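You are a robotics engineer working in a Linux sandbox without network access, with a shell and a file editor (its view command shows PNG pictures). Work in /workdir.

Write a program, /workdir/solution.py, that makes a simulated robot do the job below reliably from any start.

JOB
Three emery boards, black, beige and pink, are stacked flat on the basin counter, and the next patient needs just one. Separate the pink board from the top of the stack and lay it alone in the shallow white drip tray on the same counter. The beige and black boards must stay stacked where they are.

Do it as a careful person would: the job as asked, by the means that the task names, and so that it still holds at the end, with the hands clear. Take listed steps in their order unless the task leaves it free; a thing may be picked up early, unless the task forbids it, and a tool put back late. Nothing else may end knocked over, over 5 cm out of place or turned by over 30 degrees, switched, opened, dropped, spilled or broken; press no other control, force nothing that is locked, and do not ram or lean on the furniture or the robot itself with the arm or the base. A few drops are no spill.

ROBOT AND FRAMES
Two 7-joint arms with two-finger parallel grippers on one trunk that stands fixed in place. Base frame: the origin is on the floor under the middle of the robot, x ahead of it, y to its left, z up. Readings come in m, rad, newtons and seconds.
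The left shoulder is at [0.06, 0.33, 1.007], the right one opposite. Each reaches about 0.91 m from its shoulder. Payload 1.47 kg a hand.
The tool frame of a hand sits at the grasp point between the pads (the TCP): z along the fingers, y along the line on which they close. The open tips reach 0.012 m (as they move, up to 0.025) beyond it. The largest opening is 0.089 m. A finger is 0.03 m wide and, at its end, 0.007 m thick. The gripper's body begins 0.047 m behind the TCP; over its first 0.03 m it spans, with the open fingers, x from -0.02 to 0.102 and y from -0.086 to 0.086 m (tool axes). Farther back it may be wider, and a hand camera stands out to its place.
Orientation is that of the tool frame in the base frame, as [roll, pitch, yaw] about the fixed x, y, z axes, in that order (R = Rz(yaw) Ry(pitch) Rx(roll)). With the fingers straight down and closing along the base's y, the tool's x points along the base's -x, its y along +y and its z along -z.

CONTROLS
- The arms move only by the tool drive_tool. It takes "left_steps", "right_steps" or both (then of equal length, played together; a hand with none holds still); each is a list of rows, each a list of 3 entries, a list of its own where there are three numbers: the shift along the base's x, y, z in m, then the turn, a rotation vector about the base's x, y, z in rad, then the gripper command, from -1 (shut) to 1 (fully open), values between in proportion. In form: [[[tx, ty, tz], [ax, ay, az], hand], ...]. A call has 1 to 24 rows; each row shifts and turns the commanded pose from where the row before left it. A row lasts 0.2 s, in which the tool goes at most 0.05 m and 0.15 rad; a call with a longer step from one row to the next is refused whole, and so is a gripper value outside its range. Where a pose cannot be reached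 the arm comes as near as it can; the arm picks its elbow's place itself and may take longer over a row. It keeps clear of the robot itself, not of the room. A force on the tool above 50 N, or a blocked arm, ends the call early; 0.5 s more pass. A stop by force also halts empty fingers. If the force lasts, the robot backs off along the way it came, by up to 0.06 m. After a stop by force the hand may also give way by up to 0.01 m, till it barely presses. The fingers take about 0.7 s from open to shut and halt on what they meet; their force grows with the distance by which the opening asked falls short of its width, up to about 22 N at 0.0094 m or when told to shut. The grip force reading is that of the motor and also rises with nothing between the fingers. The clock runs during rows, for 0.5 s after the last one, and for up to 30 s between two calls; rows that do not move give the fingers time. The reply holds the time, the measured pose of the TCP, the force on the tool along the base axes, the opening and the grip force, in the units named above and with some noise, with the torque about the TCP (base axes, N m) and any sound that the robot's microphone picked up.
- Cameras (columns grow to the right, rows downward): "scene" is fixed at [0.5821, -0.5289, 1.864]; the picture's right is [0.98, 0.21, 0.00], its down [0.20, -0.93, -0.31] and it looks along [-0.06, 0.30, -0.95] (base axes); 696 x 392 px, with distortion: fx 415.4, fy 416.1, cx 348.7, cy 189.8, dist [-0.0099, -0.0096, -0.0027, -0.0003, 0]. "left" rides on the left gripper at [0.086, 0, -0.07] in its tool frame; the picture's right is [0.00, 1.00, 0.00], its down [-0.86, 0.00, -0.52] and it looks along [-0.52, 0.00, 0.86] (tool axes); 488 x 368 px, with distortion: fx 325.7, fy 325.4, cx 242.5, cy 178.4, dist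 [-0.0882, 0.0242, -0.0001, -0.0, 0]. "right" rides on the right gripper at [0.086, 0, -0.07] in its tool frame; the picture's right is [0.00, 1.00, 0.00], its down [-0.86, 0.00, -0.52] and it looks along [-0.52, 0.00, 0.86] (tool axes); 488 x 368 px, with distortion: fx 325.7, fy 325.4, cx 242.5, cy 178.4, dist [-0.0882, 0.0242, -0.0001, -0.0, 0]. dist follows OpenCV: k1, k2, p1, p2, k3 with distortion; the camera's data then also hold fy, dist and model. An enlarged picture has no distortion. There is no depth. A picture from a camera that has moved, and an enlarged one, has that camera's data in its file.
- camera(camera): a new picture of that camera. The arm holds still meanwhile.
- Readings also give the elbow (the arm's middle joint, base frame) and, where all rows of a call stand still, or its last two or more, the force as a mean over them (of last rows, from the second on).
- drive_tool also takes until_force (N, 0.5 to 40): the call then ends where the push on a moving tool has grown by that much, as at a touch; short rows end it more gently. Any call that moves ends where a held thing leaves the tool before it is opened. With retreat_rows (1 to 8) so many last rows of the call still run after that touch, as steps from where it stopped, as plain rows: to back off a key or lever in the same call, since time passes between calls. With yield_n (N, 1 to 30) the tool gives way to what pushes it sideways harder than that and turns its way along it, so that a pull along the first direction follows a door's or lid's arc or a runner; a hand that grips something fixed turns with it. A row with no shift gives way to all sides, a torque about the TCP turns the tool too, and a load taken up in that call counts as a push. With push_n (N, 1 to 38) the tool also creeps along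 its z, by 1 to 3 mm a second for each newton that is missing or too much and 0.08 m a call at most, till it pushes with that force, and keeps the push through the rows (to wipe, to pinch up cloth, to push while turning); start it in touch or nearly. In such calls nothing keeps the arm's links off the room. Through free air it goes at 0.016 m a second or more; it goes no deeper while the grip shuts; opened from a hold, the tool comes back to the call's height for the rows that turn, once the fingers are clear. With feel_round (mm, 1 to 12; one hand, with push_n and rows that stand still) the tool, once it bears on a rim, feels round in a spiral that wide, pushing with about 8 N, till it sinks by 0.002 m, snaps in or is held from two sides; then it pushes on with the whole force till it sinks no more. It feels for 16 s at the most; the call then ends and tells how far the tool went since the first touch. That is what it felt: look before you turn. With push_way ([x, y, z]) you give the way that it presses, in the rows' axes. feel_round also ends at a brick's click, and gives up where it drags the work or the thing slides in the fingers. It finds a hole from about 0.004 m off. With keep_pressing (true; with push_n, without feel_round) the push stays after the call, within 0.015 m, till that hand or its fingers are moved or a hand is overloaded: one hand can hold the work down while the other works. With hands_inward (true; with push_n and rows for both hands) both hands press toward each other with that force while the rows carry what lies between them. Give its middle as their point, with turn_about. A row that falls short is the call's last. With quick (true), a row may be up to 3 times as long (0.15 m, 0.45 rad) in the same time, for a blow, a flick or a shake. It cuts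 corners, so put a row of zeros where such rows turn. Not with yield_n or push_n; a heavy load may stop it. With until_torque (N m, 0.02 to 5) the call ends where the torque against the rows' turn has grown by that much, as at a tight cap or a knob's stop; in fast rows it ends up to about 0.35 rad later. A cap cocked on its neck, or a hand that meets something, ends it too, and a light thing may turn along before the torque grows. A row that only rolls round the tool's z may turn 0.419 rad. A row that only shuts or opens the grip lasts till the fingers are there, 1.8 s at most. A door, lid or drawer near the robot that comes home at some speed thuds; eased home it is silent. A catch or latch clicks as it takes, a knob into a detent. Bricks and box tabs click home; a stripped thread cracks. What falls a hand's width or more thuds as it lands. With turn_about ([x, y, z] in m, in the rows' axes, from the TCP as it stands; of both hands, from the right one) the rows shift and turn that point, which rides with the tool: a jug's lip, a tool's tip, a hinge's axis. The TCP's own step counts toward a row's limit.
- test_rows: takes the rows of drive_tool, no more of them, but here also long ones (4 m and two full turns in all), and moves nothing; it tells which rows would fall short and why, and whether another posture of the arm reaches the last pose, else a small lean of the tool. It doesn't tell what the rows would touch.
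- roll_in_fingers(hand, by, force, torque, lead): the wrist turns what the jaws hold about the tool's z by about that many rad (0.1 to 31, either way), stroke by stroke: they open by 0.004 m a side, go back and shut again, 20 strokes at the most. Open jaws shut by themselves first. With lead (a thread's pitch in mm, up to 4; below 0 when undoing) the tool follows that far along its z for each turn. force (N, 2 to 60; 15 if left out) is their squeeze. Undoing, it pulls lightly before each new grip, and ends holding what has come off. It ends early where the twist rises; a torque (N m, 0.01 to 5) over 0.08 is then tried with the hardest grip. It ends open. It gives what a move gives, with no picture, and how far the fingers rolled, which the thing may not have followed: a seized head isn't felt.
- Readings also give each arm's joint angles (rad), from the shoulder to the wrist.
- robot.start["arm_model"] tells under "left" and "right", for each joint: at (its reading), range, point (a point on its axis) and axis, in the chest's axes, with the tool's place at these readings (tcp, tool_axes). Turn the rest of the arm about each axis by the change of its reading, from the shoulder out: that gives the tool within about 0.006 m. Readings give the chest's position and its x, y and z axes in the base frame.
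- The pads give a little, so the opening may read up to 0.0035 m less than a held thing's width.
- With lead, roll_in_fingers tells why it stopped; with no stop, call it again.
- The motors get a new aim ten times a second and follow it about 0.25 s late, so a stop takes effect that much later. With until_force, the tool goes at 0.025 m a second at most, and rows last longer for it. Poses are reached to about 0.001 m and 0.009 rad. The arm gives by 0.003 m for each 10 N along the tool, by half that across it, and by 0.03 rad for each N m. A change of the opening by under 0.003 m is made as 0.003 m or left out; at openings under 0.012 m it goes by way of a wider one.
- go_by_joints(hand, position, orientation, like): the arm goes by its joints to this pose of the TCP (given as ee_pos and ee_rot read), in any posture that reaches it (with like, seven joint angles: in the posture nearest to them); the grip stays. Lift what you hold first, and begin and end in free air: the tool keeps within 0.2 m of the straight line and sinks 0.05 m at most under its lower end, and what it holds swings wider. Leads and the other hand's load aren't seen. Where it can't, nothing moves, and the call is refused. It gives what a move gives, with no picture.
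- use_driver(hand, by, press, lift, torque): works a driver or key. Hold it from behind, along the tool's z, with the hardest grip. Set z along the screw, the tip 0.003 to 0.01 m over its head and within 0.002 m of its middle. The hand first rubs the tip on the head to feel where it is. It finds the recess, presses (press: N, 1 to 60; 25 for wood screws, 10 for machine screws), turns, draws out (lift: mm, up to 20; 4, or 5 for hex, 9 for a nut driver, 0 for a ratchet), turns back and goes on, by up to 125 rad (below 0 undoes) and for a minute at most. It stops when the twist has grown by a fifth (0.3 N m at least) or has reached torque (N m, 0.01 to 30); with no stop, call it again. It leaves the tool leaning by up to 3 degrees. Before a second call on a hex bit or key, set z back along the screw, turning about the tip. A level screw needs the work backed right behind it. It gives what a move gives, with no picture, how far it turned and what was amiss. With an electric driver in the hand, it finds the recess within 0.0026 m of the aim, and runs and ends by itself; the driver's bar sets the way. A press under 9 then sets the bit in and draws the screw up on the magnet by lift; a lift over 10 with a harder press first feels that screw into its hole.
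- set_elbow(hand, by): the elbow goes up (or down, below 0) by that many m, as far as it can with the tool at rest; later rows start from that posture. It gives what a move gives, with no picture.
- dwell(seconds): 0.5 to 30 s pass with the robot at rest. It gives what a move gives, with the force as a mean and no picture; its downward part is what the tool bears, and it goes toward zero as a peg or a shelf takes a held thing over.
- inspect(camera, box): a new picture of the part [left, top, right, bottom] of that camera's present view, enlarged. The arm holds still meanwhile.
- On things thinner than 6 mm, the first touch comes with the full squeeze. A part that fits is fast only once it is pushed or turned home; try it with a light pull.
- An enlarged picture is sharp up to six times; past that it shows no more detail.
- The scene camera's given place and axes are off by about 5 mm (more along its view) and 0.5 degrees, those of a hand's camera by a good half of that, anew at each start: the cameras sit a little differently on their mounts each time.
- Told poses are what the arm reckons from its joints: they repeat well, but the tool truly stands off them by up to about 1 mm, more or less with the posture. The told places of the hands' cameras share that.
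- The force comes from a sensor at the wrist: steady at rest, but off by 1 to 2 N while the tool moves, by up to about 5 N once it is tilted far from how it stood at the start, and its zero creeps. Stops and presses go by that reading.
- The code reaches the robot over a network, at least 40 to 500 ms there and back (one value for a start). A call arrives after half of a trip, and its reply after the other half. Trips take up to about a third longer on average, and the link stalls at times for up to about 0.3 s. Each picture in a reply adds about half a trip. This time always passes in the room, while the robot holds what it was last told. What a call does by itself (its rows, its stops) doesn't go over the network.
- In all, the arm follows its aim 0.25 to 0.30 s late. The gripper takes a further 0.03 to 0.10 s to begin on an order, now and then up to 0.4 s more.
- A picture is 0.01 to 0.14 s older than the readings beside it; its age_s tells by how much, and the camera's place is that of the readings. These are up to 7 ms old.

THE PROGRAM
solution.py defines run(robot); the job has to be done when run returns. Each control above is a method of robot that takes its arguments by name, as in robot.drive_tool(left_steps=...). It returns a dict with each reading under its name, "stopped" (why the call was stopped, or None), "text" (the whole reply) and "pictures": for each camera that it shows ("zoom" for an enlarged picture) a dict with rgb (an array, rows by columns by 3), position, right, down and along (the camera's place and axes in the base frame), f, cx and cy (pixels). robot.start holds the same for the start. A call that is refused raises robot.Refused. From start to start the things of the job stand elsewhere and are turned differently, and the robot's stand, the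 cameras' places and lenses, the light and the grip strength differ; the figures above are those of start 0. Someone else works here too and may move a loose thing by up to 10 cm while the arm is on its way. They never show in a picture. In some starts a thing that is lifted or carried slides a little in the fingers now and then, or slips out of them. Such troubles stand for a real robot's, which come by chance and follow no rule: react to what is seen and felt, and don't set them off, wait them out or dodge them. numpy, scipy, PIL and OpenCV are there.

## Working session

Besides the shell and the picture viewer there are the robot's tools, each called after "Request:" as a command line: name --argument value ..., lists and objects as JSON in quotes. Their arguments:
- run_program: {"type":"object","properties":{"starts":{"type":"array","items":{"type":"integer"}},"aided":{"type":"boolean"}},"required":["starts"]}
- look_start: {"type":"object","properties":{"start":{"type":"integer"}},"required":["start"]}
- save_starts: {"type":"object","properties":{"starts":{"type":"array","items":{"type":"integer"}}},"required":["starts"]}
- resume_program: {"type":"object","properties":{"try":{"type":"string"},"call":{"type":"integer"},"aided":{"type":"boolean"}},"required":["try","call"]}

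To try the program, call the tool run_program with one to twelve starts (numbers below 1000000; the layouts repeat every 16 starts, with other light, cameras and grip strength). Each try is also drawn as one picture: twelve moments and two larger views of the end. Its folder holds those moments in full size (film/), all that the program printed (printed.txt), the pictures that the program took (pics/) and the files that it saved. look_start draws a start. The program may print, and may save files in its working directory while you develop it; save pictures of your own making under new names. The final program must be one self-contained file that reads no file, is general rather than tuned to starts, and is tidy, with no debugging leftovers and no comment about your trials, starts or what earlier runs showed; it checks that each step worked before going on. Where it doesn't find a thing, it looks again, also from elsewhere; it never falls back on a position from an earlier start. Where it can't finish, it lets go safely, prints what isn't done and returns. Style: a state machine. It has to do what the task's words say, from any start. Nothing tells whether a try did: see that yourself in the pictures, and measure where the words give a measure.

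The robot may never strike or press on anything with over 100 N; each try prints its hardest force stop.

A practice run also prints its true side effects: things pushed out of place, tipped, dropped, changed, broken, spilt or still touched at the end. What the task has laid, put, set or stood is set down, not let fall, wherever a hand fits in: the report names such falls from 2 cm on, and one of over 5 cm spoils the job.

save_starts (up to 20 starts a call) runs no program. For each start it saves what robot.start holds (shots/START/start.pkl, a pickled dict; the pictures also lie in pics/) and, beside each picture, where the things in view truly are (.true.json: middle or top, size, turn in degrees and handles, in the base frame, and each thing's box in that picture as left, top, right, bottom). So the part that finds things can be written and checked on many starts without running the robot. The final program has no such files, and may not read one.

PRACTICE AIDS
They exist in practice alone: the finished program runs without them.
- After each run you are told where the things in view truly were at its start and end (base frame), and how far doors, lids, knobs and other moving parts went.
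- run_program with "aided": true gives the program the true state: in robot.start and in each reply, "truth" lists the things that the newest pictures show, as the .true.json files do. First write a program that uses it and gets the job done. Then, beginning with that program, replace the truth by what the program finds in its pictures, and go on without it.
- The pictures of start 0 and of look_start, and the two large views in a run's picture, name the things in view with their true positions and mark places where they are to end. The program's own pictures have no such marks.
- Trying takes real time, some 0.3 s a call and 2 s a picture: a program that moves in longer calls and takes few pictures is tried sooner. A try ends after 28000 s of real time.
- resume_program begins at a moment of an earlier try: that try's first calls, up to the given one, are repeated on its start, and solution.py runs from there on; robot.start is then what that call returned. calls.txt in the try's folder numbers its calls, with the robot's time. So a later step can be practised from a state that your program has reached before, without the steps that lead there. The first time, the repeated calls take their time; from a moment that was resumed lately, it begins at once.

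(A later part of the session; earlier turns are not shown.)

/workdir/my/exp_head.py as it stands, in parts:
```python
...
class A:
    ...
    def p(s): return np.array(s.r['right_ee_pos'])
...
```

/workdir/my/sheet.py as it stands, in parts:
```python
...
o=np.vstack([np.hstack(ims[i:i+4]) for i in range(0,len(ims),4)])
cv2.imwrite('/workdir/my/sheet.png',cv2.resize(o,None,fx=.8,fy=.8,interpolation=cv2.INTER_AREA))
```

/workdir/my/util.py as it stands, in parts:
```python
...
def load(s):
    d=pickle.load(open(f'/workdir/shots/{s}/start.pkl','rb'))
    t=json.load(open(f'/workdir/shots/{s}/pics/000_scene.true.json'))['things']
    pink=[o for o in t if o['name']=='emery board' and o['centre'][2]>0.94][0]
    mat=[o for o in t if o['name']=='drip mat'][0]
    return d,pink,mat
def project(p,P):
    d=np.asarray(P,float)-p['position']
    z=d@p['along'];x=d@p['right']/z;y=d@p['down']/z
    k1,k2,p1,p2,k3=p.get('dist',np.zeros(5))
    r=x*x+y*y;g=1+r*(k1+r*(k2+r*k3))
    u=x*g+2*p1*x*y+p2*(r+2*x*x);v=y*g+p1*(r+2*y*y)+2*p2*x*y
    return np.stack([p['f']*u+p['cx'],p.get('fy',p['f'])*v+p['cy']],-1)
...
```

```bash
cd /workdir; cat > my/part1.py <<'E'
"""Take the pink emery board off its stack and lay it alone in the drip tray.

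The right hand feels the height of the pink board's face, pinches its long
edges less deeply than the board is thick, carries it low over the counter and
sets it down in the tray. The class Job is the state machine.
"""
from dataclasses import dataclass

import cv2
import numpy as np
from scipy import fft, ndimage, optimize
from scipy.spatial.transform import Rotation

# The things, in m.
BOARD_LENGTH, BOARD_WIDTH, BOARD_THICKNESS = 0.17, 0.02, 0.0044
TRAY_LENGTH, TRAY_WIDTH, TRAY_CORNER = 0.25, 0.17, 0.025
TRAY_RIM_WIDTH, TRAY_RIM_HEIGHT, TRAY_FLOOR = 0.009, 0.008, 0.004

# The hand, in m.
TIP_REACH = 0.025       # fingertips beyond the TCP at small openings
FEEL_OPENING = 0.012    # both tips come down on the board's face
STRADDLE_OPENING = 0.032
PINCH_OPENING = 0.015
FULL_OPENING = 0.089
PINCH_DEPTH = 0.0038    # tips below the board's face, short of the next board
CARRY_HEIGHT = 0.0165   # board's underside above the counter

UP = np.array([0.0, 0.0, 1.0])


# ---------------------------------------------------------------- geometry

def direction(yaw):
    return np.array([np.cos(yaw), np.sin(yaw), 0.0])


def nearest_half_turn(yaw, reference):
    """The angle of the same line that lies nearest to the reference."""
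    return reference + (yaw - reference + np.pi / 2) % np.pi - np.pi / 2


def outline_distance(s, t, length, width, radius):
    """Signed distance from a rounded rectangle, positive outside."""
    a = np.abs(s) - length / 2 + radius
    b = np.abs(t) - width / 2 + radius
    outside = np.hypot(np.maximum(a, 0), np.maximum(b, 0))
    return outside + np.minimum(np.maximum(a, b), 0) - radius


@dataclass
class Flat:
    """A flat thing: the middle of its upper face and the way of its long axis."""
    middle: np.ndarray
    yaw: float
    pitch: float = 0.0

    @property
    def turn(self):
        return Rotation.from_euler("ZY", [self.yaw, self.pitch])

    @property
    def hand_turn(self):
        """The tool square above the thing, its jaws across the long axis."""
        return self.turn * Rotation.from_euler("x", np.pi)

    def to_base(self, points):
        return np.asarray(points) @ self.turn.as_matrix().T + self.middle

    def from_base(self, points):
        return (np.asarray(points) - self.middle) @ self.turn.as_matrix()


def room_in_tray(board, tray):
    """Least distance from the board's corners to the inner side of the rim."""
    corners = [[s * BOARD_LENGTH / 2, t * BOARD_WIDTH / 2, 0] for s in (-1, 1) for t in (-1, 1)]
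    s, t, _ = tray.from_base(board.to_base(corners)).T
    return -outline_distance(s, t, TRAY_LENGTH, TRAY_WIDTH, TRAY_CORNER).max() - TRAY_RIM_WIDTH


# ---------------------------------------------------------------- seeing

class View:
    """A white-balanced picture with its camera model."""

    def __init__(self, picture, shift=0.0):
        rgb = np.asarray(picture["rgb"], np.float32)
        self.grey = rgb.mean(axis=2)
        bright = self.grey >= max(np.median(self.grey), 1.0)
        self.rgb = rgb / np.median(rgb[bright] / self.grey[bright, None], axis=0)
        self.place = np.asarray(picture["position"], float) + shift
        self.axes = np.array([picture["right"], picture["down"], picture["along"]], float)
        self.lens = np.array([[picture["f"], 0, picture["cx"]],
                              [0, picture.get("fy", picture["f"]), picture["cy"]],
                              [0, 0, 1]], float)
        self.dist = np.asarray(picture.get("dist", np.zeros(5)), float)

    def rays(self, pixels):
        pixels = np.asarray(pixels, float).reshape(-1, 1, 2)
        flat = cv2.undistortPoints(pixels, self.lens, self.dist).reshape(-1, 2)
        return flat @ self.axes[:2] + self.axes[2]

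    def on_level(self, rays, z):
        return self.place + rays * (z - self.place[2]) / rays[..., 2:]

    def sample(self, image, points):
        """The image's values where the points appear; NaN outside the picture."""
        x, y, z = np.moveaxis((points - self.place) @ self.axes.T, -1, 0)
        x, y = x / np.maximum(z, 1e-3), y / np.maximum(z, 1e-3)
        k1, k2, p1, p2, k3 = self.dist
        r = x * x + y * y
        gain = 1 + r * (k1 + r * (k2 + r * k3))
        u = x * gain + 2 * p1 * x * y + p2 * (r + 2 * x * x)
        v = y * gain + 2 * p2 * x * y + p1 * (r + 2 * y * y)
        columns = np.where((z > 0) & (r < 1.6), u * self.lens[0, 0] + self.lens[0, 2], -1)
        rows = v * self.lens[1, 1] + self.lens[1, 2]
        return ndimage.map_coordinates(image, [rows, columns], order=1, cval=np.nan)

    def pink(self):
        red, green, blue = cv2.split(cv2.GaussianBlur(self.rgb, (0, 0), 0.8))
        return (red + blue - 2 * green > 0.11 * (red + green + blue + 50)) & (red > 1.1 * green)

    def beige(self):
        red, green, blue = cv2.split(cv2.GaussianBlur(self.rgb, (0, 0), 0.8))
        total = red + green + blue + 50
        return (red - blue > 0.06 * total) & (green - blue > 0.03 * total)

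    def outlines(self, mask):
        """Rays to the outline of each patch, largest first, without the picture's border."""
        contours, _ = cv2.findContours(mask.astype(np.uint8), cv2.RETR_EXTERNAL, cv2.CHAIN_APPROX_NONE)
        last = np.array(mask.shape[::-1]) - 1
        for contour in sorted(contours, key=cv2.contourArea, reverse=True):
            pixels = contour[:, 0]
            pixels = pixels[((pixels > 0) & (pixels < last)).all(axis=1)]
            if cv2.contourArea(contour) > 100 and len(pixels) > 30:
                rays = self.rays(pixels)
                if rays[:, 2].max() < -0.1:
                    yield rays


def level_box(view, rays, z):
    """Pose, length and width of the box round an outline that lies at height z."""
    points = view.on_level(rays, z)[:, :2].astype(np.float32)
    (x, y), sides, degrees = cv2.minAreaRect(points)
    yaw = np.radians(degrees if sides[0] > sides[1] else degrees + 90)
    return Flat(np.array([x, y, z]), nearest_half_turn(yaw, EASY_YAW)), max(sides), min(sides)


def fit_board(view, rays, guess, height_doubt):
    """Fit a board of the known size to an outline; None if it does not match."""
    def misfit(p):
        board = Flat(p[:3], p[3], p[4])
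        eye, local = board.from_base(view.place), rays @ board.turn.as_matrix()
        depth = -eye[2] / local[:, 2]
        s, t, _ = (eye + local * depth[:, None]).T
        radius = np.clip(np.where(s > 0, p[6], p[7]), 0, BOARD_WIDTH / 2)
        gap = outline_distance(s, t, BOARD_LENGTH, BOARD_WIDTH, radius)
        return gap * view.lens[0, 0] / depth - p[5]

    def cost(p):
        pixels = misfit(p)
        softened = np.sign(pixels) * np.sqrt(np.log1p(pixels ** 2))
        return np.concatenate([softened * np.sqrt(300 / len(rays)), (p - start) / doubt])

    # Middle, yaw, pitch, the colour's bleed in pixels and the two ends' radii.
    start = np.array([*guess.middle, guess.yaw, guess.pitch, 0.0, 0.006, 0.006])
    doubt = np.array([0.03, 0.03, height_doubt, 0.2, 0.05, 0.7, 0.004, 0.004])
    best = optimize.least_squares(cost, start, x_scale=doubt, max_nfev=150).x
    if np.mean(np.abs(misfit(best)) < 2.0) < 0.75 or abs(best[5]) > 2.5:
        return None
    return Flat(best[:3], best[3], best[4])


def find_board(view, z=None):
    """The pink board, if it is in full view. Without z, its size gives its height."""
    for rays in view.outlines(view.pink()):
        level = z
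        if z is None:
            level = view.place[2] - BOARD_LENGTH / level_box(view, rays, view.place[2] - 1)[1]
        guess, length, width = level_box(view, rays, level)
        pixel = np.linalg.norm(guess.middle - view.place) / view.lens[0, 0]
        if abs(length - BOARD_LENGTH) < 0.02 and abs(width - BOARD_WIDTH) < 0.004 + 4 * pixel:
            board = fit_board(view, rays, guess, 0.03 if z is None else 0.003)
            if board:
                return board
    return None


def track_board(view, expected):
    """The pink board close by the hand, where its ends may be out of view."""
    for rays in view.outlines(view.pink()):
        seen = level_box(view, rays, expected.middle[2])[0]
        guess = Flat(seen.middle, nearest_half_turn(seen.yaw, expected.yaw))
        return fit_board(view, rays, expected, 0.005) or fit_board(view, rays, guess, 0.005)
    return None


def edge_field(view, grid):
    """Edges on a level grid as complex numbers: clearness 0 to 1, at twice their angle."""
    plan = view.sample(np.log(cv2.GaussianBlur(view.grey, (0, 0), 0.6) + 10), grid)
    slope = (ndimage.gaussian_filter(plan, 0.8, order=(1, 0))
             + 1j * ndimage.gaussian_filter(plan, 0.8, order=(0, 1)))
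    seen = np.isfinite(slope)
    slope[~seen] = 0
    grain = np.percentile(np.abs(slope[seen]), 35) if seen.any() else 1.0
    return slope ** 2 / (np.abs(slope) ** 2 + (2.5 * grain + 0.002) ** 2)


def find_tray(view, around, span):
    """Best match for the tray's rim within span of a point at rim height, and its score."""
    cell = 0.002
    count = fft.next_fast_len(int(2 * (span + TRAY_LENGTH * 0.6) / cell))
    steps = (np.arange(count) - count // 2) * cell
    x, y = np.meshgrid(steps, steps, indexing="ij")
    grid = around + np.stack([x, y, np.zeros_like(x)], axis=-1)
    spectrum = fft.fft2(edge_field(view, grid))
    in_range = np.hypot(x, y) <= span
    best, best_score = None, -1.0
    for yaw in np.radians(np.arange(0, 180, 2)):
        s, t = x * np.cos(yaw) + y * np.sin(yaw), y * np.cos(yaw) - x * np.sin(yaw)
        gap = outline_distance(s, t, TRAY_LENGTH, TRAY_WIDTH, TRAY_CORNER)
        dx, dy = np.gradient(gap, cell)
        rim = np.exp(-0.5 * (gap / 0.003 + 1) ** 2)
        floor = np.exp(-0.5 * (gap / 0.005 + 5) ** 2)
        pattern = (rim / rim.sum() - floor / floor.sum()) * (dx + 1j * dy) ** 2
        score = fft.ifft2(spectrum * np.conj(fft.fft2(fft.ifftshift(pattern)))).real * in_range
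        peak = np.unravel_index(score.argmax(), score.shape)
        if score[peak] > best_score:
            best, best_score = Flat(grid[peak], yaw), score[peak]
    return best, best_score


def jaw_offset(view, position, turn, opening):
    """How far along the tool's y the gap between the fingertips seems to be off the TCP."""
    cell = 0.0002
    across = np.arange(-0.04, 0.04, cell)
    x, y = np.meshgrid(np.linspace(-0.008, 0.008, 17), across, indexing="ij")
    tips = np.stack([x, y, np.full_like(x, TIP_REACH)], axis=-1)
    profile = view.sample(view.grey, tips @ turn.as_matrix().T + position).mean(axis=0)
    dark = np.percentile(profile, 10) + 5
    rise = ndimage.gaussian_filter1d(np.log(np.clip(profile, dark, 2.5 * dark)), 2.0, order=1)
    offset, half = np.meshgrid(np.arange(-0.008, 0.008, cell), opening / 2 + np.arange(-5, 6) * cell)
    score = np.minimum(np.interp(offset - half, across, rise), -np.interp(offset + half, across, rise))
    return offset.flat[score.argmax()] if score.max() > 0.02 else None

EASY_YAW=np.radians(-110)
E
cd my; cat > t1.py <<'E'
import sys,time
from util import load
from part1 import *
for s in range(56):
    d,pink,mat=load(s);c=np.array(pink['centre'])+[0,0,0.0022]
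    v=View(d['pictures']['scene']);t=time.time()
    b=find_board(v)
    if b is None: print(s,'none');continue
    off=c-v.on_level(b.middle-v.place,c[2])
    v.place+=off
    tr,sc=find_tray(v,np.array([c[0],c[1],0.937]),0.55)
    if s<16:
      tr2,sc2=find_tray(v,np.array([c[0],c[1]+0.25,0.937]),0.45)
    else: sc2=0
    trh,sch=find_tray(View(d['pictures']['right']),tr.middle,0.15)
    e=lambda tr:(np.round((tr.middle[:2]-mat['top'][:2])*1000),round((np.degrees(tr.yaw)-mat['yaw']+90)%180-90))
    print(s,np.round((b.middle-c)*1000),np.round(np.degrees([b.yaw,b.pitch]),1),'off',np.round(off[:2]*1000),'tray',*e(tr),round(sc,2),'false',round(sc2,2),'hand',*e(trh),round(sch,2),round(time.time()-t,1), d['right_elbow'] if s<16 else '')
E
python3 t1.py
```

```text
0 [-1.  7. -1.] [-90.1  -0.3] off [ 1. -6.] tray [ 4. -7.] 0 0.68 false 0.54 hand [ 2. -9.] 0 0.39 5.9 [0.0458, -0.2061, 1.277]
1 [  5.  10. -16.] [-89.2  -0.3] off [-6. -6.] tray [ 6. -7.] 1 0.66 false 0.49 hand [-12.  -5.] -1 0.52 5.2 [0.039, -0.215, 1.2809]
2 [4. 4. 3.] [-90.3  -0.8] off [-5. -5.] tray [ 5. -9.] -1 0.6 false 0.42 hand [-13.   5.] -1 0.32 5.3 [-0.029, -0.4371, 1.2701]
3 [-15.  -4. -15.] [-89.5   0.1] off [13.  4.] tray [ 6. -6.] 1 0.67 false 0.5 hand [ 6. -6.] 1 0.47 5.1 [0.024, -0.1621, 1.25]
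4 [-13.  10.  -4.] [-89.5  -1. ] off [14. -9.] tray [ 7. -3.] 0 0.72 false 0.55 hand [-7. -5.] 0 0.54 5.3 [0.0498, -0.218, 1.283]
5 [ -9.   1. -11.] [-89.6  -0.6] off [ 9. -0.] tray [ 5. -7.] -1 0.59 false 0.43 hand [-21.  -7.] -1 0.41 5.1 [-0.012, -0.144, 1.228]
6 [ -0. -12.  -2.] [-90.2  -0.3] off [ 0. 13.] tray [ 0. -8.] -1 0.65 false 0.57 hand [-2.  0.] 1 0.52 5.0 [0.0151, -0.1969, 1.269]
7 [ -7. -14. -15.] [-89.4  -0.1] off [ 5. 14.] tray [ 4. -8.] 1 0.61 false 0.46 hand [-16. -10.] 1 0.52 5.4 [0.0501, -0.2019, 1.2748]
8 [  3. -13. -25.] [-90.2   0.7] off [-6.  8.] tray [-202.  687.] -74 0.54 false 0.54 hand [-244.  659.] 30 0.0 5.5 [0.008, -0.1849, 1.2619]
9 [  8.   5. -20.] [-89.7  -0.3] off [-12.  -3.] tray [ 3. -7.] 0 0.68 false 0.64 hand [-13.  -1.] 0 0.52 5.3 [0.037, -0.2128, 1.28]
10 [ -3.   0. -13.] [-89.3  -0.9] off [ 2. -0.] tray [ 6. -6.] 0 0.63 false 0.37 hand [-8. -8.] -2 0.37 5.3 [-0.008, -0.169, 1.2479]
11 [ -6.  -3. -20.] [-90.2   1. ] off [ 1. -3.] tray [ 3. -7.] 0 0.65 false 0.57 hand [ -9. -11.] 0 0.48 5.1 [0.0309, -0.1829, 1.2639]
12 [  3.   1. -15.] [-89.6  -0.1] off [-6. -1.] tray [ 4. -6.] 0 0.68 false 0.45 hand [-6. -4.] 0 0.53 5.2 [0.011, -0.193, 1.267]
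13 [ 6. -7. -4.] [-90.6   0.9] off [-7.  6.] tray [  2. -12.] 0 0.53 false 0.5 hand [-4. -8.] 0 0.62 5.1 [0.0971, -0.2419, 1.2889]
14 [ -8.   0. -13.] [-90.1  -0.2] off [8. 1.] tray [ 2. -7.] 1 0.68 false 0.51 hand [-14.  -3.] -3 0.42 4.9 [-0.0131, -0.1449, 1.2279]
15 [ -1.   1. -18.] [-90.5   0.9] off [-2. -7.] tray [-364.  511.] -86 0.59 false 0.59 hand [-398.  365.] -38 0.18 5.7 [0.005, -0.1589, 1.244]
16 [ 6. -4. -6.] [-89.4  -0.7] off [-7.  4.] tray [ 8. -7.] 0 0.67 false 0 hand [-2. -7.] 0 0.64 3.4 
17 [  0.  20. -13.] [-89.8  -0.7] off [ -1. -15.] tray [ 2. -7.] -1 0.75 false 0 hand [-6. -5.] -1 0.5 3.2 
18 [ -3.   5. -22.] [-89.9  -0.2] off [ 0. -8.] tray [ 1. -5.] -1 0.61 false 0 hand [-5.  7.] -1 0.29 3.2 
19 [ -8.  -2. -28.] [-90.   -0.1] off [4. 2.] tray [ 4. -8.] 1 0.6 false 0 hand [ -2. -10.] -1 0.6 3.6 
20 [ 10. -13. -15.] [-89.1  -0.9] off [-9. 14.] tray [ 7. -5.] 0 0.67 false 0 hand [-3. -1.] 0 0.61 3.2 
21 [-10.  11. -10.] [-89.  -1.] off [ 9. -7.] tray [ 5. -7.] 1 0.73 false 0 hand [-17.  -7.] -1 0.49 3.2 
22 [ -6.   0. -18.] [-89.9  -0.8] off [2. 4.] tray [ 2. -8.] -1 0.71 false 0 hand [-4. -6.] -1 0.65 3.4 
23 [ 12.   9. -12.] [-89.3  -0.8] off [-13.  -8.] tray [ 2. -6.] -1 0.64 false 0 hand [-10.  -6.] 1 0.47 3.3 
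24 [ 8. 14. -9.] [-90.4  -0.8] off [-10. -12.] tray [ -2. -11.] -2 0.69 false 0 hand [-8. -5.] 0 0.65 3.2 
25 [ -1. -19. -13.] [-90.1   0.8] off [-1. 15.] tray [ 3. -9.] 0 0.61 false 0 hand [-1. -9.] 0 0.58 3.3 
26 [ 0. -4. -3.] [-89.4  -0.8] off [-0.  4.] tray [ 6. -8.] 0 0.61 false 0 hand [-10.  -8.] 0 0.35 3.3 
27 [ -7.  -4. -20.] [-89.8  -0.9] off [4. 5.] tray [ 3. -5.] 0 0.6 false 0 hand [-29.   1.] -4 0.4 3.2 
28 [-11.  -8. -19.] [-90.2   0.6] off [6. 1.] tray [ 4. -8.] 0 0.59 false 0 hand [-4. -4.] 0 0.61 3.5 
29 [-7. -5. -9.] [-89.3  -0.5] off [7. 6.] tray [-300.  290.] 8 0.47 false 0 hand [-226.  172.] -84 0.24 3.3 
30 [-5. -6. -3.] [-90.1  -0.6] off [5. 6.] tray [ 4. -9.] 1 0.6 false 0 hand [-8.  1.] -5 0.41 3.3 
31 [  7.  -1. -25.] [-89.7  -0.7] off [-2.  2.] tray [ 4. -5.] 0 0.59 false 0 hand [-24.  -3.] 0 0.52 3.4 
32 [ -9. -11. -22.] [-90.8   0.9] off [5. 6.] tray [ 4. -7.] 0 0.62 false 0 hand [ 6. -3.] 0 0.44 3.2 
33 [-11.  -6. -38.] [-89.5  -0.3] off [ 1. 10.] tray [ 6. -5.] 1 0.67 false 0 hand [-14.  -3.] -1 0.5 3.5 
34 [ -6.   4. -19.] [-89.8   0.5] off [ 3. -6.] tray [ 5. -7.] 1 0.63 false 0 hand [ 5. -5.] -1 0.55 5.3 
35 [ -3.  -3. -15.] [-90.3   0.1] off [-0.  6.] tray [  4. -10.] -1 0.65 false 0 hand [-4. -8.] -1 0.5 3.4 
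36 [-13.  -2. -38.] [-90.1   0.5] off [ 4. -0.] tray [ 5. -3.] 0 0.73 false 0 hand [-9. -5.] 0 0.56 3.5 
37 [ -8.  -5. -10.] [-89.1  -0.7] off [5. 6.] tray [ 5. -9.] 1 0.67 false 0 hand [-15.  -5.] -1 0.52 3.1 
38 [ -2.   4. -15.] [-89.8   0.2] off [-1. -6.] tray [ 4. -4.] -1 0.59 false 0 hand [-2. -6.] -1 0.61 3.0 
39 [  2.   1. -19.] [-89.4  -0.1] off [-7. -2.] tray [ 4. -6.] 1 0.53 false 0 hand [-86. 102.] -79 0.26 3.2 
40 [  4. -13. -19.] [-89.8   1.1] off [-7.  7.] tray [ 4. -7.] 0 0.65 false 0 hand [-4. -9.] 0 0.51 3.2 
41 [  5.  14. -16.] [-90.   -0.1] off [ -6. -12.] tray [ 3. -5.] 0 0.64 false 0 hand [ 3. -9.] 0 0.56 3.2 
42 [ -3.  -5. -21.] [-89.6  -0.7] off [-2. 10.] tray [ 4. -6.] -2 0.62 false 0 hand [-18.  -6.] 0 0.36 3.2 
43 [ 1. -3. -2.] [-89.5  -0.2] off [-1.  3.] tray [  7. -11.] 0 0.51 false 0 hand [-15.  -1.] 0 0.51 3.4 
44 [-3.  5. -8.] [-90.   -0.7] off [ 2. -4.] tray [ 2. -8.] -2 0.54 false 0 hand [ 4. -4.] 0 0.44 3.2 
45 [  8.   5. -23.] [-90.1   0.3] off [-11.  -2.] tray [ 4. -4.] 0 0.66 false 0 hand [ -6. -10.] 0 0.6 3.2 
46 [ -3.   9. -41.] [-89.7  -0.1] off [-6. -6.] tray [ 4. -5.] 0 0.71 false 0 hand [-2. -7.] 0 0.59 4.6 
47 [ 0.  8. -5.] [-89.6   0.7] off [-1. -8.] tray [ 6. -7.] 2 0.5 false 0 hand [-60.  69.] -88 0.33 5.0 
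48 [  0.   3. -11.] [-89.9  -0.5] off [-1. -0.] tray [ 6. -5.] 0 0.74 false 0 hand [ 2. -5.] 0 0.47 3.2 
49 [ -7.  -9. -25.] [-90.4   0.6] off [1. 6.] tray [ 6. -9.] 1 0.6 false 0 hand [-12.   3.] -3 0.52 3.1 
50 [-9.  3. -6.] [-89.6  -0.7] off [10. -2.] tray [ 3. -5.] -1 0.67 false 0 hand [-5. -5.] -1 0.52 3.2 
51 [ -3.  -7. -20.] [-89.9  -0.2] off [0. 8.] tray [ 2. -6.] -1 0.61 false 0 hand [-10.  -4.] 1 0.54 3.1 
52 [ -4.   5. -23.] [-89.8   0.7] off [-1. -8.] tray [ 7. -3.] 0 0.65 false 0 hand [-1. -3.] 0 0.61 3.2 
53 [  3. -12. -36.] [-89.7   0.2] off [-1. 11.] tray [ 5. -5.] 1 0.69 false 0 hand [-9. -5.] -1 0.51 3.1 
54 [-2.  1. -5.] [-89.9  -1.1] off [1. 1.] tray [ 2. -8.] -1 0.64 false 0 hand [ -2. -10.] -1 0.67 3.2 
55 [ -3.   3. -26.] [-89.7  -0.7] off [0. 8.] tray [-2. -4.] -1 0.72 false 0 hand [-12.  -4.] -5 0.28 3.2 
```

```bash
cd /workdir/my; cat > t2.py <<'E'
from util import load
from part1 import *
acc=0;acc2=0;ex=[]
for s in range(56):
    d,pink,mat=load(s);c=np.array(pink['centre'])+[0,0,0.0022]
    v=View(d['pictures']['scene']);b=find_board(v)
    v.place+=c-v.on_level(b.middle-v.place,c[2])
    T=Flat(np.array([*mat['top'][:2],0.937]),np.radians((mat['yaw']+90)%180-90))
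    x,y=np.meshgrid(np.arange(-80,81)*0.002,np.arange(-60,61)*0.002,indexing='ij')
    g=T.to_base(np.stack([x,y,0*x],-1))
    e=edge_field(v,g);acc=acc+np.abs(e)/56;acc2=acc2+np.nan_to_num(v.sample(v.grey,g),nan=150)/56
    if s in(8,15,29,47,39,13):ex.append(np.abs(e)*255)
print(np.round(acc[:30,40:80].mean(1),2),np.round(acc[::-1][:30,40:80].mean(1),2))
print(np.round(acc[50:110,:30].mean(0),2),np.round(acc[50:110,::-1][:,:30].mean(0),2))
a=[acc*255,(acc2-100)*3]+ex
cv2.imwrite('sheet.png',cv2.resize(np.clip(np.vstack([np.hstack(a[:4]),np.hstack(a[4:])]),0,255).astype(np.uint8),None,fx=3,fy=3))
E
python3 t2.py
```

```text
[0.35 0.41 0.42 0.41 0.43 0.43 0.42 0.43 0.44 0.45 0.48 0.59 0.74 0.87
 0.91 0.87 0.82 0.92 0.89 0.83 0.9  0.94 0.9  0.75 0.51 0.35 0.28 0.25
 0.22 0.21] [0.09 0.11 0.12 0.12 0.15 0.2  0.28 0.4  0.56 0.73 0.86 0.95 0.98 0.95
 0.94 0.97 0.98 0.95 0.85 0.65 0.49 0.54 0.65 0.56 0.33 0.15 0.09 0.06
 0.05 0.05]
[0.51 0.7  0.72 0.7  0.67 0.64 0.61 0.59 0.56 0.57 0.63 0.67 0.73 0.81
 0.92 0.93 0.82 0.69 0.53 0.44 0.39 0.4  0.34 0.28 0.26 0.25 0.26 0.25
 0.24 0.23] [0.23 0.31 0.33 0.34 0.37 0.41 0.46 0.51 0.55 0.61 0.66 0.7  0.69 0.65
 0.76 0.89 0.81 0.72 0.83 0.74 0.69 0.87 0.85 0.67 0.41 0.23 0.13 0.09
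 0.07 0.06]
```

View /workdir/my/sheet.png

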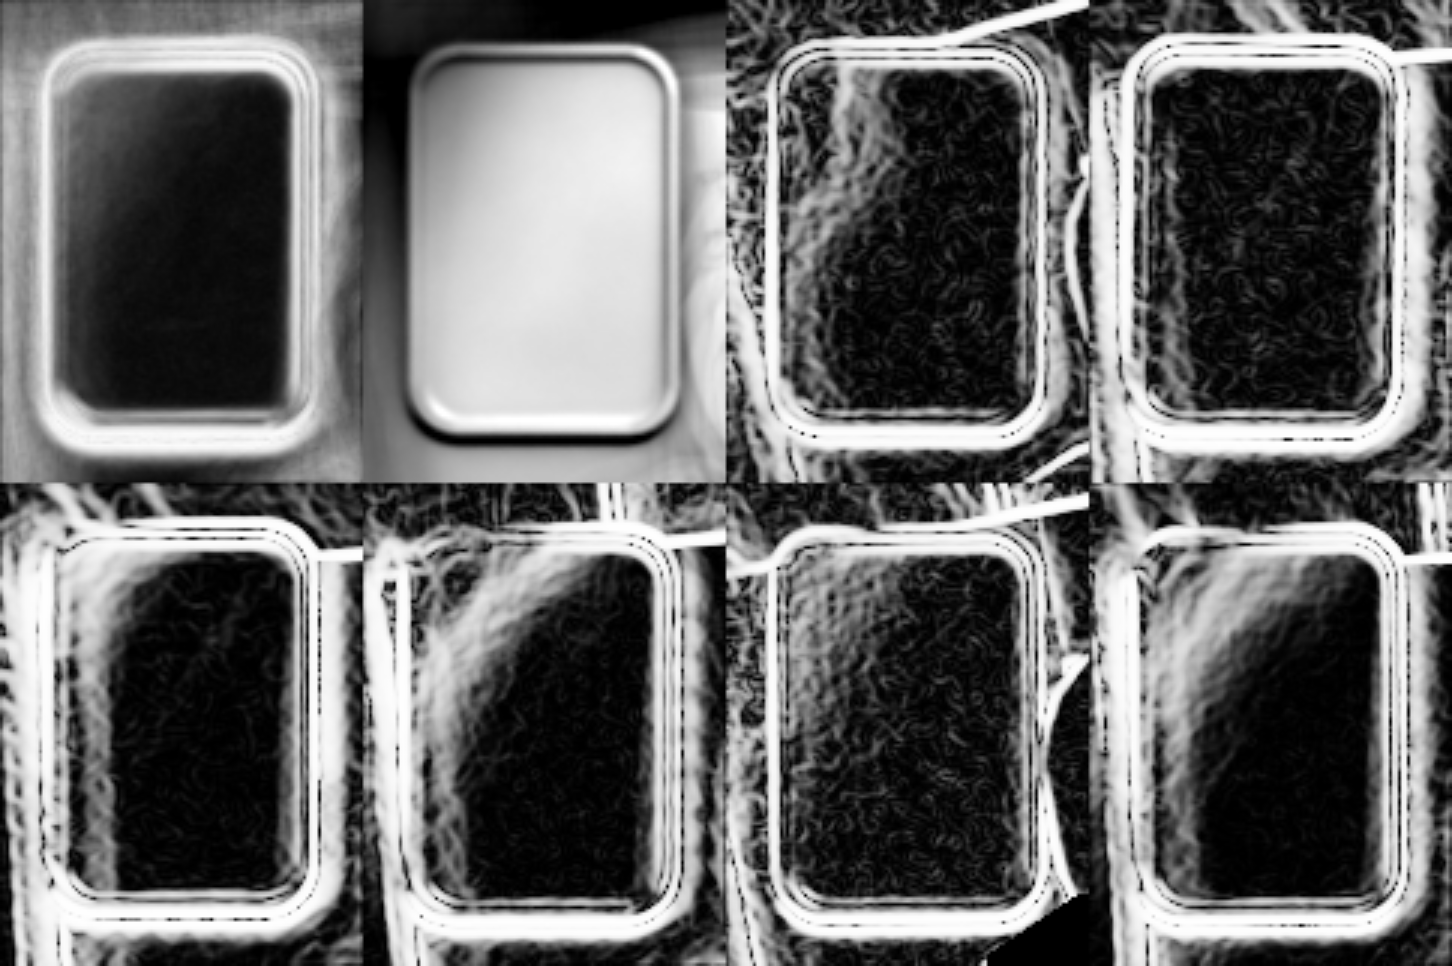

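```bash
cd /workdir/my; python3 - <<'E'
s=open('part1.py').read()
a=s.index('def edge_field');b=s.index('def jaw_offset')
s=s[:a]+'''def edge_field(view, grid):
    """The slope of brightness on a level grid as x + iy, its length squashed to below 1."""
    plan = view.sample(np.log(cv2.GaussianBlur(view.grey, (0, 0), 0.6) + 10), grid)
    slope = (ndimage.gaussian_filter(plan, 0.8, order=(1, 0))
             + 1j * ndimage.gaussian_filter(plan, 0.8, order=(0, 1)))
    seen = np.isfinite(slope)
    slope[~seen] = 0
    grain = np.percentile(np.abs(slope[seen]), 35) if seen.any() else 1.0
    return slope / np.hypot(np.abs(slope), 2 * grain + 0.002)


def find_tray(views, around, span):
    """Best match for the tray's bright lip within span of a point at its height, and the score."""
    cell = 0.002
    count = fft.next_fast_len(int(2 * (span + TRAY_LENGTH * 0.65) / cell))
    steps = (np.arange(count) - count // 2) * cell
    x, y = np.meshgrid(steps, steps, indexing="ij")
    grid = around + np.stack([x, y, np.zeros_like(x)], axis=-1)
    spectrum = fft.fft2(sum(edge_field(view, grid) for view in views))
    in_range = np.hypot(x, y) <= span
    best, best_score = None, -1.0
    for yaw in np.radians(np.arange(0, 180, 2)):
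        s, t = x * np.cos(yaw) + y * np.sin(yaw), y * np.cos(yaw) - x * np.sin(yaw)
        gap = outline_distance(s, t, TRAY_LENGTH, TRAY_WIDTH, TRAY_CORNER)
        dx, dy = np.gradient(gap, cell)
        inside, edge, outside = (np.exp(-((gap - at) / 0.0025) ** 2) for at in (-0.006, 0, 0.007))
        pattern = (W[0] * inside - edge + W[1] * outside) * (dx + 1j * dy) / edge.sum()
        score = fft.ifft2(spectrum * np.conj(fft.fft2(fft.ifftshift(pattern)))).real * in_range
        peak = np.unravel_index(score.argmax(), score.shape)
        if score[peak] > best_score:
            best, best_score = Flat(grid[peak], yaw), score[peak]
    return best, best_score


'''+s[b:]+'W=[0.5,0.5]\n'
s=s.replace('0.25, 0.17, 0.025','0.26, 0.178, 0.028').replace('0.009, 0.008, 0.004','0.011, 0.008, 0.004')
open('part1.py','w').write(s)
E
cat > t1.py <<'E'
import sys,time
from util import load
from part1 import *
W[:]=[float(a) for a in sys.argv[1:3]]
R=[]
for s in range(0,56):
    d,pink,mat=load(s);c=np.array(pink['centre'])+[0,0,0.0022]
    v=View(d['pictures']['scene']);t=time.time()
    b=find_board(v)
    off=c-v.on_level(b.middle-v.place,c[2])
    v.place+=off
    tr,sc=find_tray([v],np.array([c[0],c[1],0.937]),0.45)
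    sc2=find_tray([v],np.array([c[0],c[1]+0.2,0.937]),0.43)[1] if s<16 else 0
    trh,sch=find_tray([View(d['pictures']['right'])],tr.middle,0.15)
    e=lambda tr:(*np.round((tr.middle[:2]-mat['top'][:2])*1000),round((np.degrees(tr.yaw)-mat['yaw']+90)%180-90))
    R.append([*e(tr),sc,sc2,*e(trh),sch])
R=np.array(R);np.set_printoptions(precision=2,suppress=True);print(W);print(R.min(0),R.mean(0),R.max(0),sep='\n')
E
(python3 t1.py 0.5 0.5 > a.txt &  python3 t1.py 0.6 0 > b.txt; wait); cat a.txt b.txt
```

```text
[0.5, 0.5]
[ -6.    -4.    -1.     0.8    0.   -91.   -13.   -89.     0.37]
[-2.21  0.09  0.07  0.96  0.14 -6.11  2.55 -1.75  0.69]
[  1.     4.     1.     1.15   0.58   2.   109.     1.     0.97]
[0.6, 0.0]
[ -8.    -4.    -1.     0.61   0.   -89.   -19.   -89.     0.32]
[-2.54  0.38  0.25  0.81  0.13 -7.    2.45 -1.54  0.62]
[  1.     4.     1.     0.97   0.53   2.   111.     1.     0.85]
```

```bash
cd /workdir/my; python3 - <<'E'
s=open('part1.py').read()
s=s[:s.index('\nEASY_YAW=')]
s=s.replace("(W[0] * inside - edge + W[1] * outside)","((inside + outside) / 2 - edge)")
s=s.replace('''UP = np.array''','''EASY_YAW = np.radians(-100)     # middle of the half turn that the right wrist works in
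TRAY_SCORE = 0.68               # least match that counts as the tray
MOST_SETBACKS = 12

UP = np.array''')
s=s.replace('''def find_board(view, z=None):
    """The pink board, if it is in full view. Without z, its size gives its height."""
    for rays in view.outlines(view.pink()):''','''def find_board(view, mask, z=None):
    """A board of the mask's colour in full view. Without z, its size gives its height."""
    for rays in view.outlines(mask):''')
s=s.replace('''    def outlines(self''','''    def black(self):
        return cv2.GaussianBlur(self.grey, (0, 0), 0.8) < 0.35 * np.percentile(self.grey, 80)

    def outlines(self''')
s+='''

def cover(view, mask, board, margin):
    """Area of a colour on and round a board's place, in board faces."""
    cell = 0.001
    s, t = np.meshgrid(*(np.arange(-side / 2 - margin, side / 2 + margin, cell)
                         for side in (BOARD_LENGTH, BOARD_WIDTH)))
    points = board.to_base(np.stack([s, t, np.zeros_like(s)], axis=-1))
    return np.nansum(view.sample(mask.astype(float), points)) * cell ** 2 / (BOARD_LENGTH * BOARD_WIDTH)


# ---------------------------------------------------------------- moving

class Setback(Exception):
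    """A step did not work."""


class Hand:
    def __init__(self, robot, side):
        self.robot, self.side, self.reading = robot, side, robot.start
        self.asked_opening = self.opening

    @property
    def position(self):
        return np.array(self.reading[f"{self.side}_ee_pos"])

    @property
    def turn(self):
        return Rotation.from_euler("xyz", self.reading[f"{self.side}_ee_rot"])

    @property
    def opening(self):
        return self.reading[f"{self.side}_opening"]

    @property
    def holds_board(self):
        return abs(self.opening - BOARD_WIDTH) < 0.003 and self.reading[f"{self.side}_finger_force"] > 5

    def drive(self, shift, twist, count, **options):
        """Play equal rows; False if they were cut short."""
        grip = float(np.clip(2 * self.asked_opening / FULL_OPENING - 1, -1, 1))
        rows = [[list(map(float, shift)), list(map(float, twist)), grip]] * count
        for first in range(0, count, 24):
            self.reading = self.robot.drive_tool(**{f"{self.side}_steps": rows[first:first + 24]}, **options)
            if self.reading["stopped"]:
                return False
        return True

    def set_opening(self, opening):
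        self.asked_opening = opening
        self.drive(np.zeros(3), np.zeros(3), 3)

    def try_move(self, position, turn=None, step=0.035, turn_step=0.13, **options):
        shift = position - self.position
        twist = np.zeros(3) if turn is None else (turn * self.turn.inv()).as_rotvec()
        count = int(max(np.linalg.norm(shift) / step, np.linalg.norm(twist) / turn_step)) + 1
        return self.drive(shift / count, twist / count, count, **options)

    def move(self, position, turn=None, **options):
        """Go through free air."""
        if not self.try_move(position, turn, **options):
            raise Setback(self.reading["stopped"])
        if np.linalg.norm(position - self.position) > 0.01:
            raise Setback("the hand fell short of its aim")

    def feel_down(self, distance):
        """Sink slowly; True if the hand or what it holds touched something."""
        return not self.try_move(self.position - distance * UP, step=0.0012, until_force=2.5)


# ---------------------------------------------------------------- the job

class Job:
    """Each state does one step, checks it and returns the next state."""

    def __init__(self, robot):
        self.robot = robot
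        self.hand = Hand(robot, "right")
        self.rest = self.hand.position, self.hand.turn
        self.board = None           # the pink board as last seen or felt
        self.stack = None           # where it lay on the other two
        self.tray = None
        self.counter_z = None
        self.scene_sighting = None  # the scene view and the board as found in it
        self.scene_shift = np.zeros(3)
        self.camera_offset = 0.0    # the hand camera's error along the closing line
        self.laid = self.stack_checked = False

    def run(self):
        state, setbacks = self.make_room, 0
        while state:
            try:
                state = state()
            except (Setback, self.robot.Refused) as trouble:
                print(f"{state.__name__}: {trouble}")
                setbacks += 1
                if state == self.give_up:
                    break
                state = self.recover if setbacks < MOST_SETBACKS else self.give_up
        if not self.laid:
            print("Not done: the pink board was not seen to lie in the drip tray.")
        elif not self.stack_checked:
            print("Not done: the beige and black boards were not seen stacked in their place.")
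        else:
            print("Done: the pink board lies alone in the drip tray, the other two are still stacked.")

    # States

    def make_room(self):
        left = Hand(self.robot, "left")
        x, y, z = left.position
        if y < 0.2:
            left.move(np.array([min(x, 0.35), 0.25, z]))
        return self.survey

    def survey(self):
        scene = self.look("scene")
        z = None if self.counter_z is None else self.counter_z + TRAY_FLOOR + BOARD_THICKNESS
        board = find_board(scene, scene.pink(), z)
        self.scene_sighting = (scene, board) if board else None
        self.board = board or self.search(lambda view: find_board(view, view.pink(), z), "pink board")
        self.laid = False
        if self.counter_z is not None:
            self.tray = self.see_tray([scene]) or self.search(lambda view: self.see_tray([view]), "tray")
            self.laid = room_in_tray(self.board, self.tray) > 0.004
        return self.check_stack if self.laid else self.approach

    def approach(self):
        for height in (0.18, 0.1):
            view = self.look_down_on(self.board, height)
            board = find_board(view, view.pink())
            if not board:
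                raise Setback("the pink board is not in full view below the hand")
            self.board = board
        return self.line_up

    def line_up(self):
        self.hand.set_opening(STRADDLE_OPENING)
        self.hand.move(self.board.to_base([0.01, 0, TIP_REACH + 0.02]), self.board.hand_turn, step=0.015)
        picture = self.robot.camera(camera="right")["pictures"]["right"]
        offset = jaw_offset(View(picture), self.hand.position, self.hand.turn, self.hand.opening)
        if offset is not None:
            self.camera_offset = offset
        view = self.hand_view(picture)
        self.board = self.confirm_board(view, self.board, 0.015)
        self.on_stack = cover(view, view.beige(), self.board, 0.015) > 0.015
        return self.feel_height

    def feel_height(self):
        self.hand.set_opening(FEEL_OPENING)
        self.hand.move(self.board.to_base([0, 0, TIP_REACH + 0.012]), self.board.hand_turn, step=0.005)
        if not self.hand.feel_down(0.02):
            raise Setback("the fingertips did not meet the board")
        self.board.middle[2] = self.hand.position[2] - TIP_REACH
        self.hand.move(self.hand.position + 0.006 * UP, step=0.003)
        if self.counter_z is None:
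            self.counter_z = self.board.middle[2] - BOARD_THICKNESS * (3 if self.on_stack else 1)
            self.align_scene_camera()
        return self.pinch

    def pinch(self):
        hand, felt_z = self.hand, self.board.middle[2]
        hand.set_opening(STRADDLE_OPENING)
        self.board = self.confirm_board(self.look("right"), self.board, 0.008)
        self.board.middle[2] = felt_z
        aim = self.board.to_base([0, 0, TIP_REACH - PINCH_DEPTH])
        hand.move(aim + 0.008 * UP, self.board.hand_turn)
        for _ in range(4):
            free = hand.try_move(aim, self.board.hand_turn, step=0.0015, until_force=2.5)
            if not free or abs(hand.position[2] - aim[2]) < 0.0005:
                break
        if abs(hand.position[2] - aim[2]) > 0.0012:
            raise Setback("the fingers did not get down beside the board")
        hand.set_opening(PINCH_OPENING)
        if not hand.holds_board:
            raise Setback("the fingers did not close on the board")
        if self.stack is None and self.on_stack:
            self.stack = self.board
        return self.lift

    def lift(self):
        self.hand.move(self.at_carry_height(self.hand.position), step=0.002)
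        self.held_board()
        return self.draw_off

    def draw_off(self):
        """Move along the stack toward the tray, which keeps the board over the counter."""
        self.tray = self.see_tray([self.look("scene")])
        if not self.tray:
            raise Setback("the tray is not in view")
        if self.stack:
            way = direction(self.stack.yaw)
            length = (self.tray.middle - self.hand.position) @ way - 0.04
            if length > 0:
                self.hand.move(self.at_carry_height(self.hand.position + length * way), step=0.012)
                self.held_board()
        return self.carry

    def carry(self):
        for _ in range(4):
            yaw = nearest_half_turn(self.tray.yaw, np.radians(-140))
            goal = Flat(self.tray.middle, max(yaw, np.radians(-175)))
            self.hand.move(self.at_carry_height(goal.middle), goal.hand_turn, step=0.012, turn_step=0.08)
            self.held_board()
            tray, score = find_tray([self.look("scene"), self.look("right")], self.tray.middle, 0.13)
            print("over tray", tray, score)
            if score < TRAY_SCORE or np.linalg.norm(tray.middle - self.tray.middle) < 0.012:
                return self.lay
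            self.tray = tray
        raise Setback("the tray does not stay in place")

    def lay(self):
        if not self.hand.feel_down(CARRY_HEIGHT + 0.004):
            raise Setback("the board did not meet the tray's floor")
        self.let_go()
        return self.survey

    def check_stack(self):
        if self.stack:
            view = self.look_down_on(self.stack, 0.14)
            beige = find_board(view, view.beige(), self.stack.middle[2] - BOARD_THICKNESS)
            if beige:
                along, across, _ = self.stack.from_base(beige.middle)
                print("stack", along, across, cover(view, view.black(), beige, 0.02))
                self.stack_checked = (abs(along) < 0.035 and abs(across) < 0.01
                                      and cover(view, view.black(), beige, 0.02) < 0.6)
            self.hand.move(*self.rest)
        return None

    def recover(self):
        self.hand.set_opening(self.hand.asked_opening)
        if self.hand.holds_board:
            self.hand.feel_down(CARRY_HEIGHT + 0.01)
        self.let_go()
        return self.survey

    def give_up(self):
        self.recover()
        return None

    # Helpers

    def hand_view(self, picture):
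        return View(picture, self.hand.turn.apply([0, -self.camera_offset, 0]))

    def look(self, camera):
        picture = self.robot.camera(camera=camera)["pictures"][camera]
        return View(picture, self.scene_shift) if camera == "scene" else self.hand_view(picture)

    def look_down_on(self, board, height):
        level = Flat(board.middle, board.yaw)
        self.hand.asked_opening = FULL_OPENING
        self.hand.move(level.to_base([0.3 * height, 0, height]), level.hand_turn)
        return self.look("right")

    def search(self, find, name):
        """Look over the counter with the hand's camera, from several places."""
        self.hand.asked_opening = FULL_OPENING
        for x, y in ((0.5, -0.33), (0.5, -0.15), (0.5, 0.0), (0.62, 0.0), (0.62, -0.15), (0.62, -0.33)):
            place = Flat(np.array([x, y, self.rest[0][2]]), np.radians(-160))
            self.hand.move(place.middle, place.hand_turn)
            found = find(self.look("right"))
            if found:
                return found
        raise Setback(f"the {name} was not found")

    def see_tray(self, views):
        around = np.array([*self.board.middle[:2], self.counter_z + TRAY_RIM_HEIGHT])
        tray, score = find_tray(views, around, 0.45)
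        print("tray", tray, score)
        return tray if score > TRAY_SCORE else None

    def align_scene_camera(self):
        """Take out the scene camera's mounting error, unless the board was moved meanwhile."""
        if self.scene_sighting:
            scene, board = self.scene_sighting
            shift = self.board.middle - scene.on_level(board.middle - scene.place, self.board.middle[2])
            if np.linalg.norm(shift) < 0.025:
                self.scene_shift = shift

    def confirm_board(self, view, expected, tolerance):
        board = track_board(view, expected)
        if not board or np.linalg.norm((board.middle - expected.middle)[:2]) > tolerance:
            raise Setback("the pink board is not where it should be")
        return board

    def held_board(self):
        if not self.hand.holds_board:
            raise Setback("the board has slipped out of the fingers")
        yaw, pitch, _ = self.hand.turn.as_euler("ZYX")
        expected = Flat(self.hand.position + self.hand.turn.apply([0, 0, TIP_REACH - PINCH_DEPTH]), yaw, pitch)
        return self.confirm_board(self.look("right"), expected, 0.03)

    def at_carry_height(self, point):
        z = self.counter_z + CARRY_HEIGHT + BOARD_THICKNESS + TIP_REACH - PINCH_DEPTH
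        return np.array([point[0], point[1], z])

    def let_go(self):
        hand = self.hand
        hand.set_opening(max(hand.asked_opening, STRADDLE_OPENING))
        rise = np.clip(self.rest[0][2] - hand.position[2], 0, 0.14)
        hand.move(hand.position + rise * UP, step=0.02)
        hand.move(*self.rest)


def run(robot):
    Job(robot).run()
'''
open('main.py','w').write(s)
E
cat > dev_tail.py <<'E'


# ---- dev logger
import pickle
np.set_printoptions(precision=4, suppress=True)
Flat.__repr__=lambda s:'F(%s y%.1f p%.1f)'%(s.middle,np.degrees(s.yaw),np.degrees(s.pitch))
def _spy(name):
    f=globals()[name]
    def g(*a,**k):
        r=f(*a,**k);print('     ',name,r);return r
    globals()[name]=g
for _n in ('find_board','track_board','jaw_offset','cover','room_in_tray'): _spy(_n)
class Spy:
    def __init__(s,r): s.r=r;s.start=r.start;s.Refused=r.Refused;s.log=[];s.last=r.start;s.n=0
    def state(s):
        import sys
        f=sys._getframe();n=''
        while f and f.f_code.co_name!='run': n=f.f_code.co_name;f=f.f_back
        return n
    def drive_tool(s,**k):
        k=HOOK(s,k)
        r=s.last=s.r.drive_tool(**k);s.n+=1
        print(s.n,s.state(),r['time_s'],r['right_ee_pos'],np.round(np.degrees(r['right_ee_rot']),1),'F',r['right_force'],'o',r['right_opening'],r['right_finger_force'],'el',r['right_elbow'][1],'j7',r['right_joint angles'][6],(r['stopped'] or '')[:100])
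        return r
    def camera(s,camera):
        r=s.r.camera(camera=camera);s.n+=1
        s.log.append((s.state(),camera,r,s.last))
        print(s.n,s.state(),'PIC',camera,[(o['name'][:4],o.get('centre'),o['yaw'],o.get('tilt')) for o in r.get('truth',[]) if o['name'] in('emery board','drip tray')])
        return r
    def __getattr__(s,n): s.n+=1;return getattr(s.r,n)
def HOOK(s,k): return k
def run(robot):
    s=Spy(robot)
    try: Job(s).run()
    finally: pickle.dump(s.log,open('log.pkl','wb'));print('.'*1+'\n'+' '*2200)
E
cat main.py dev_tail.py > ../solution.py
```

```text
(no output)
```

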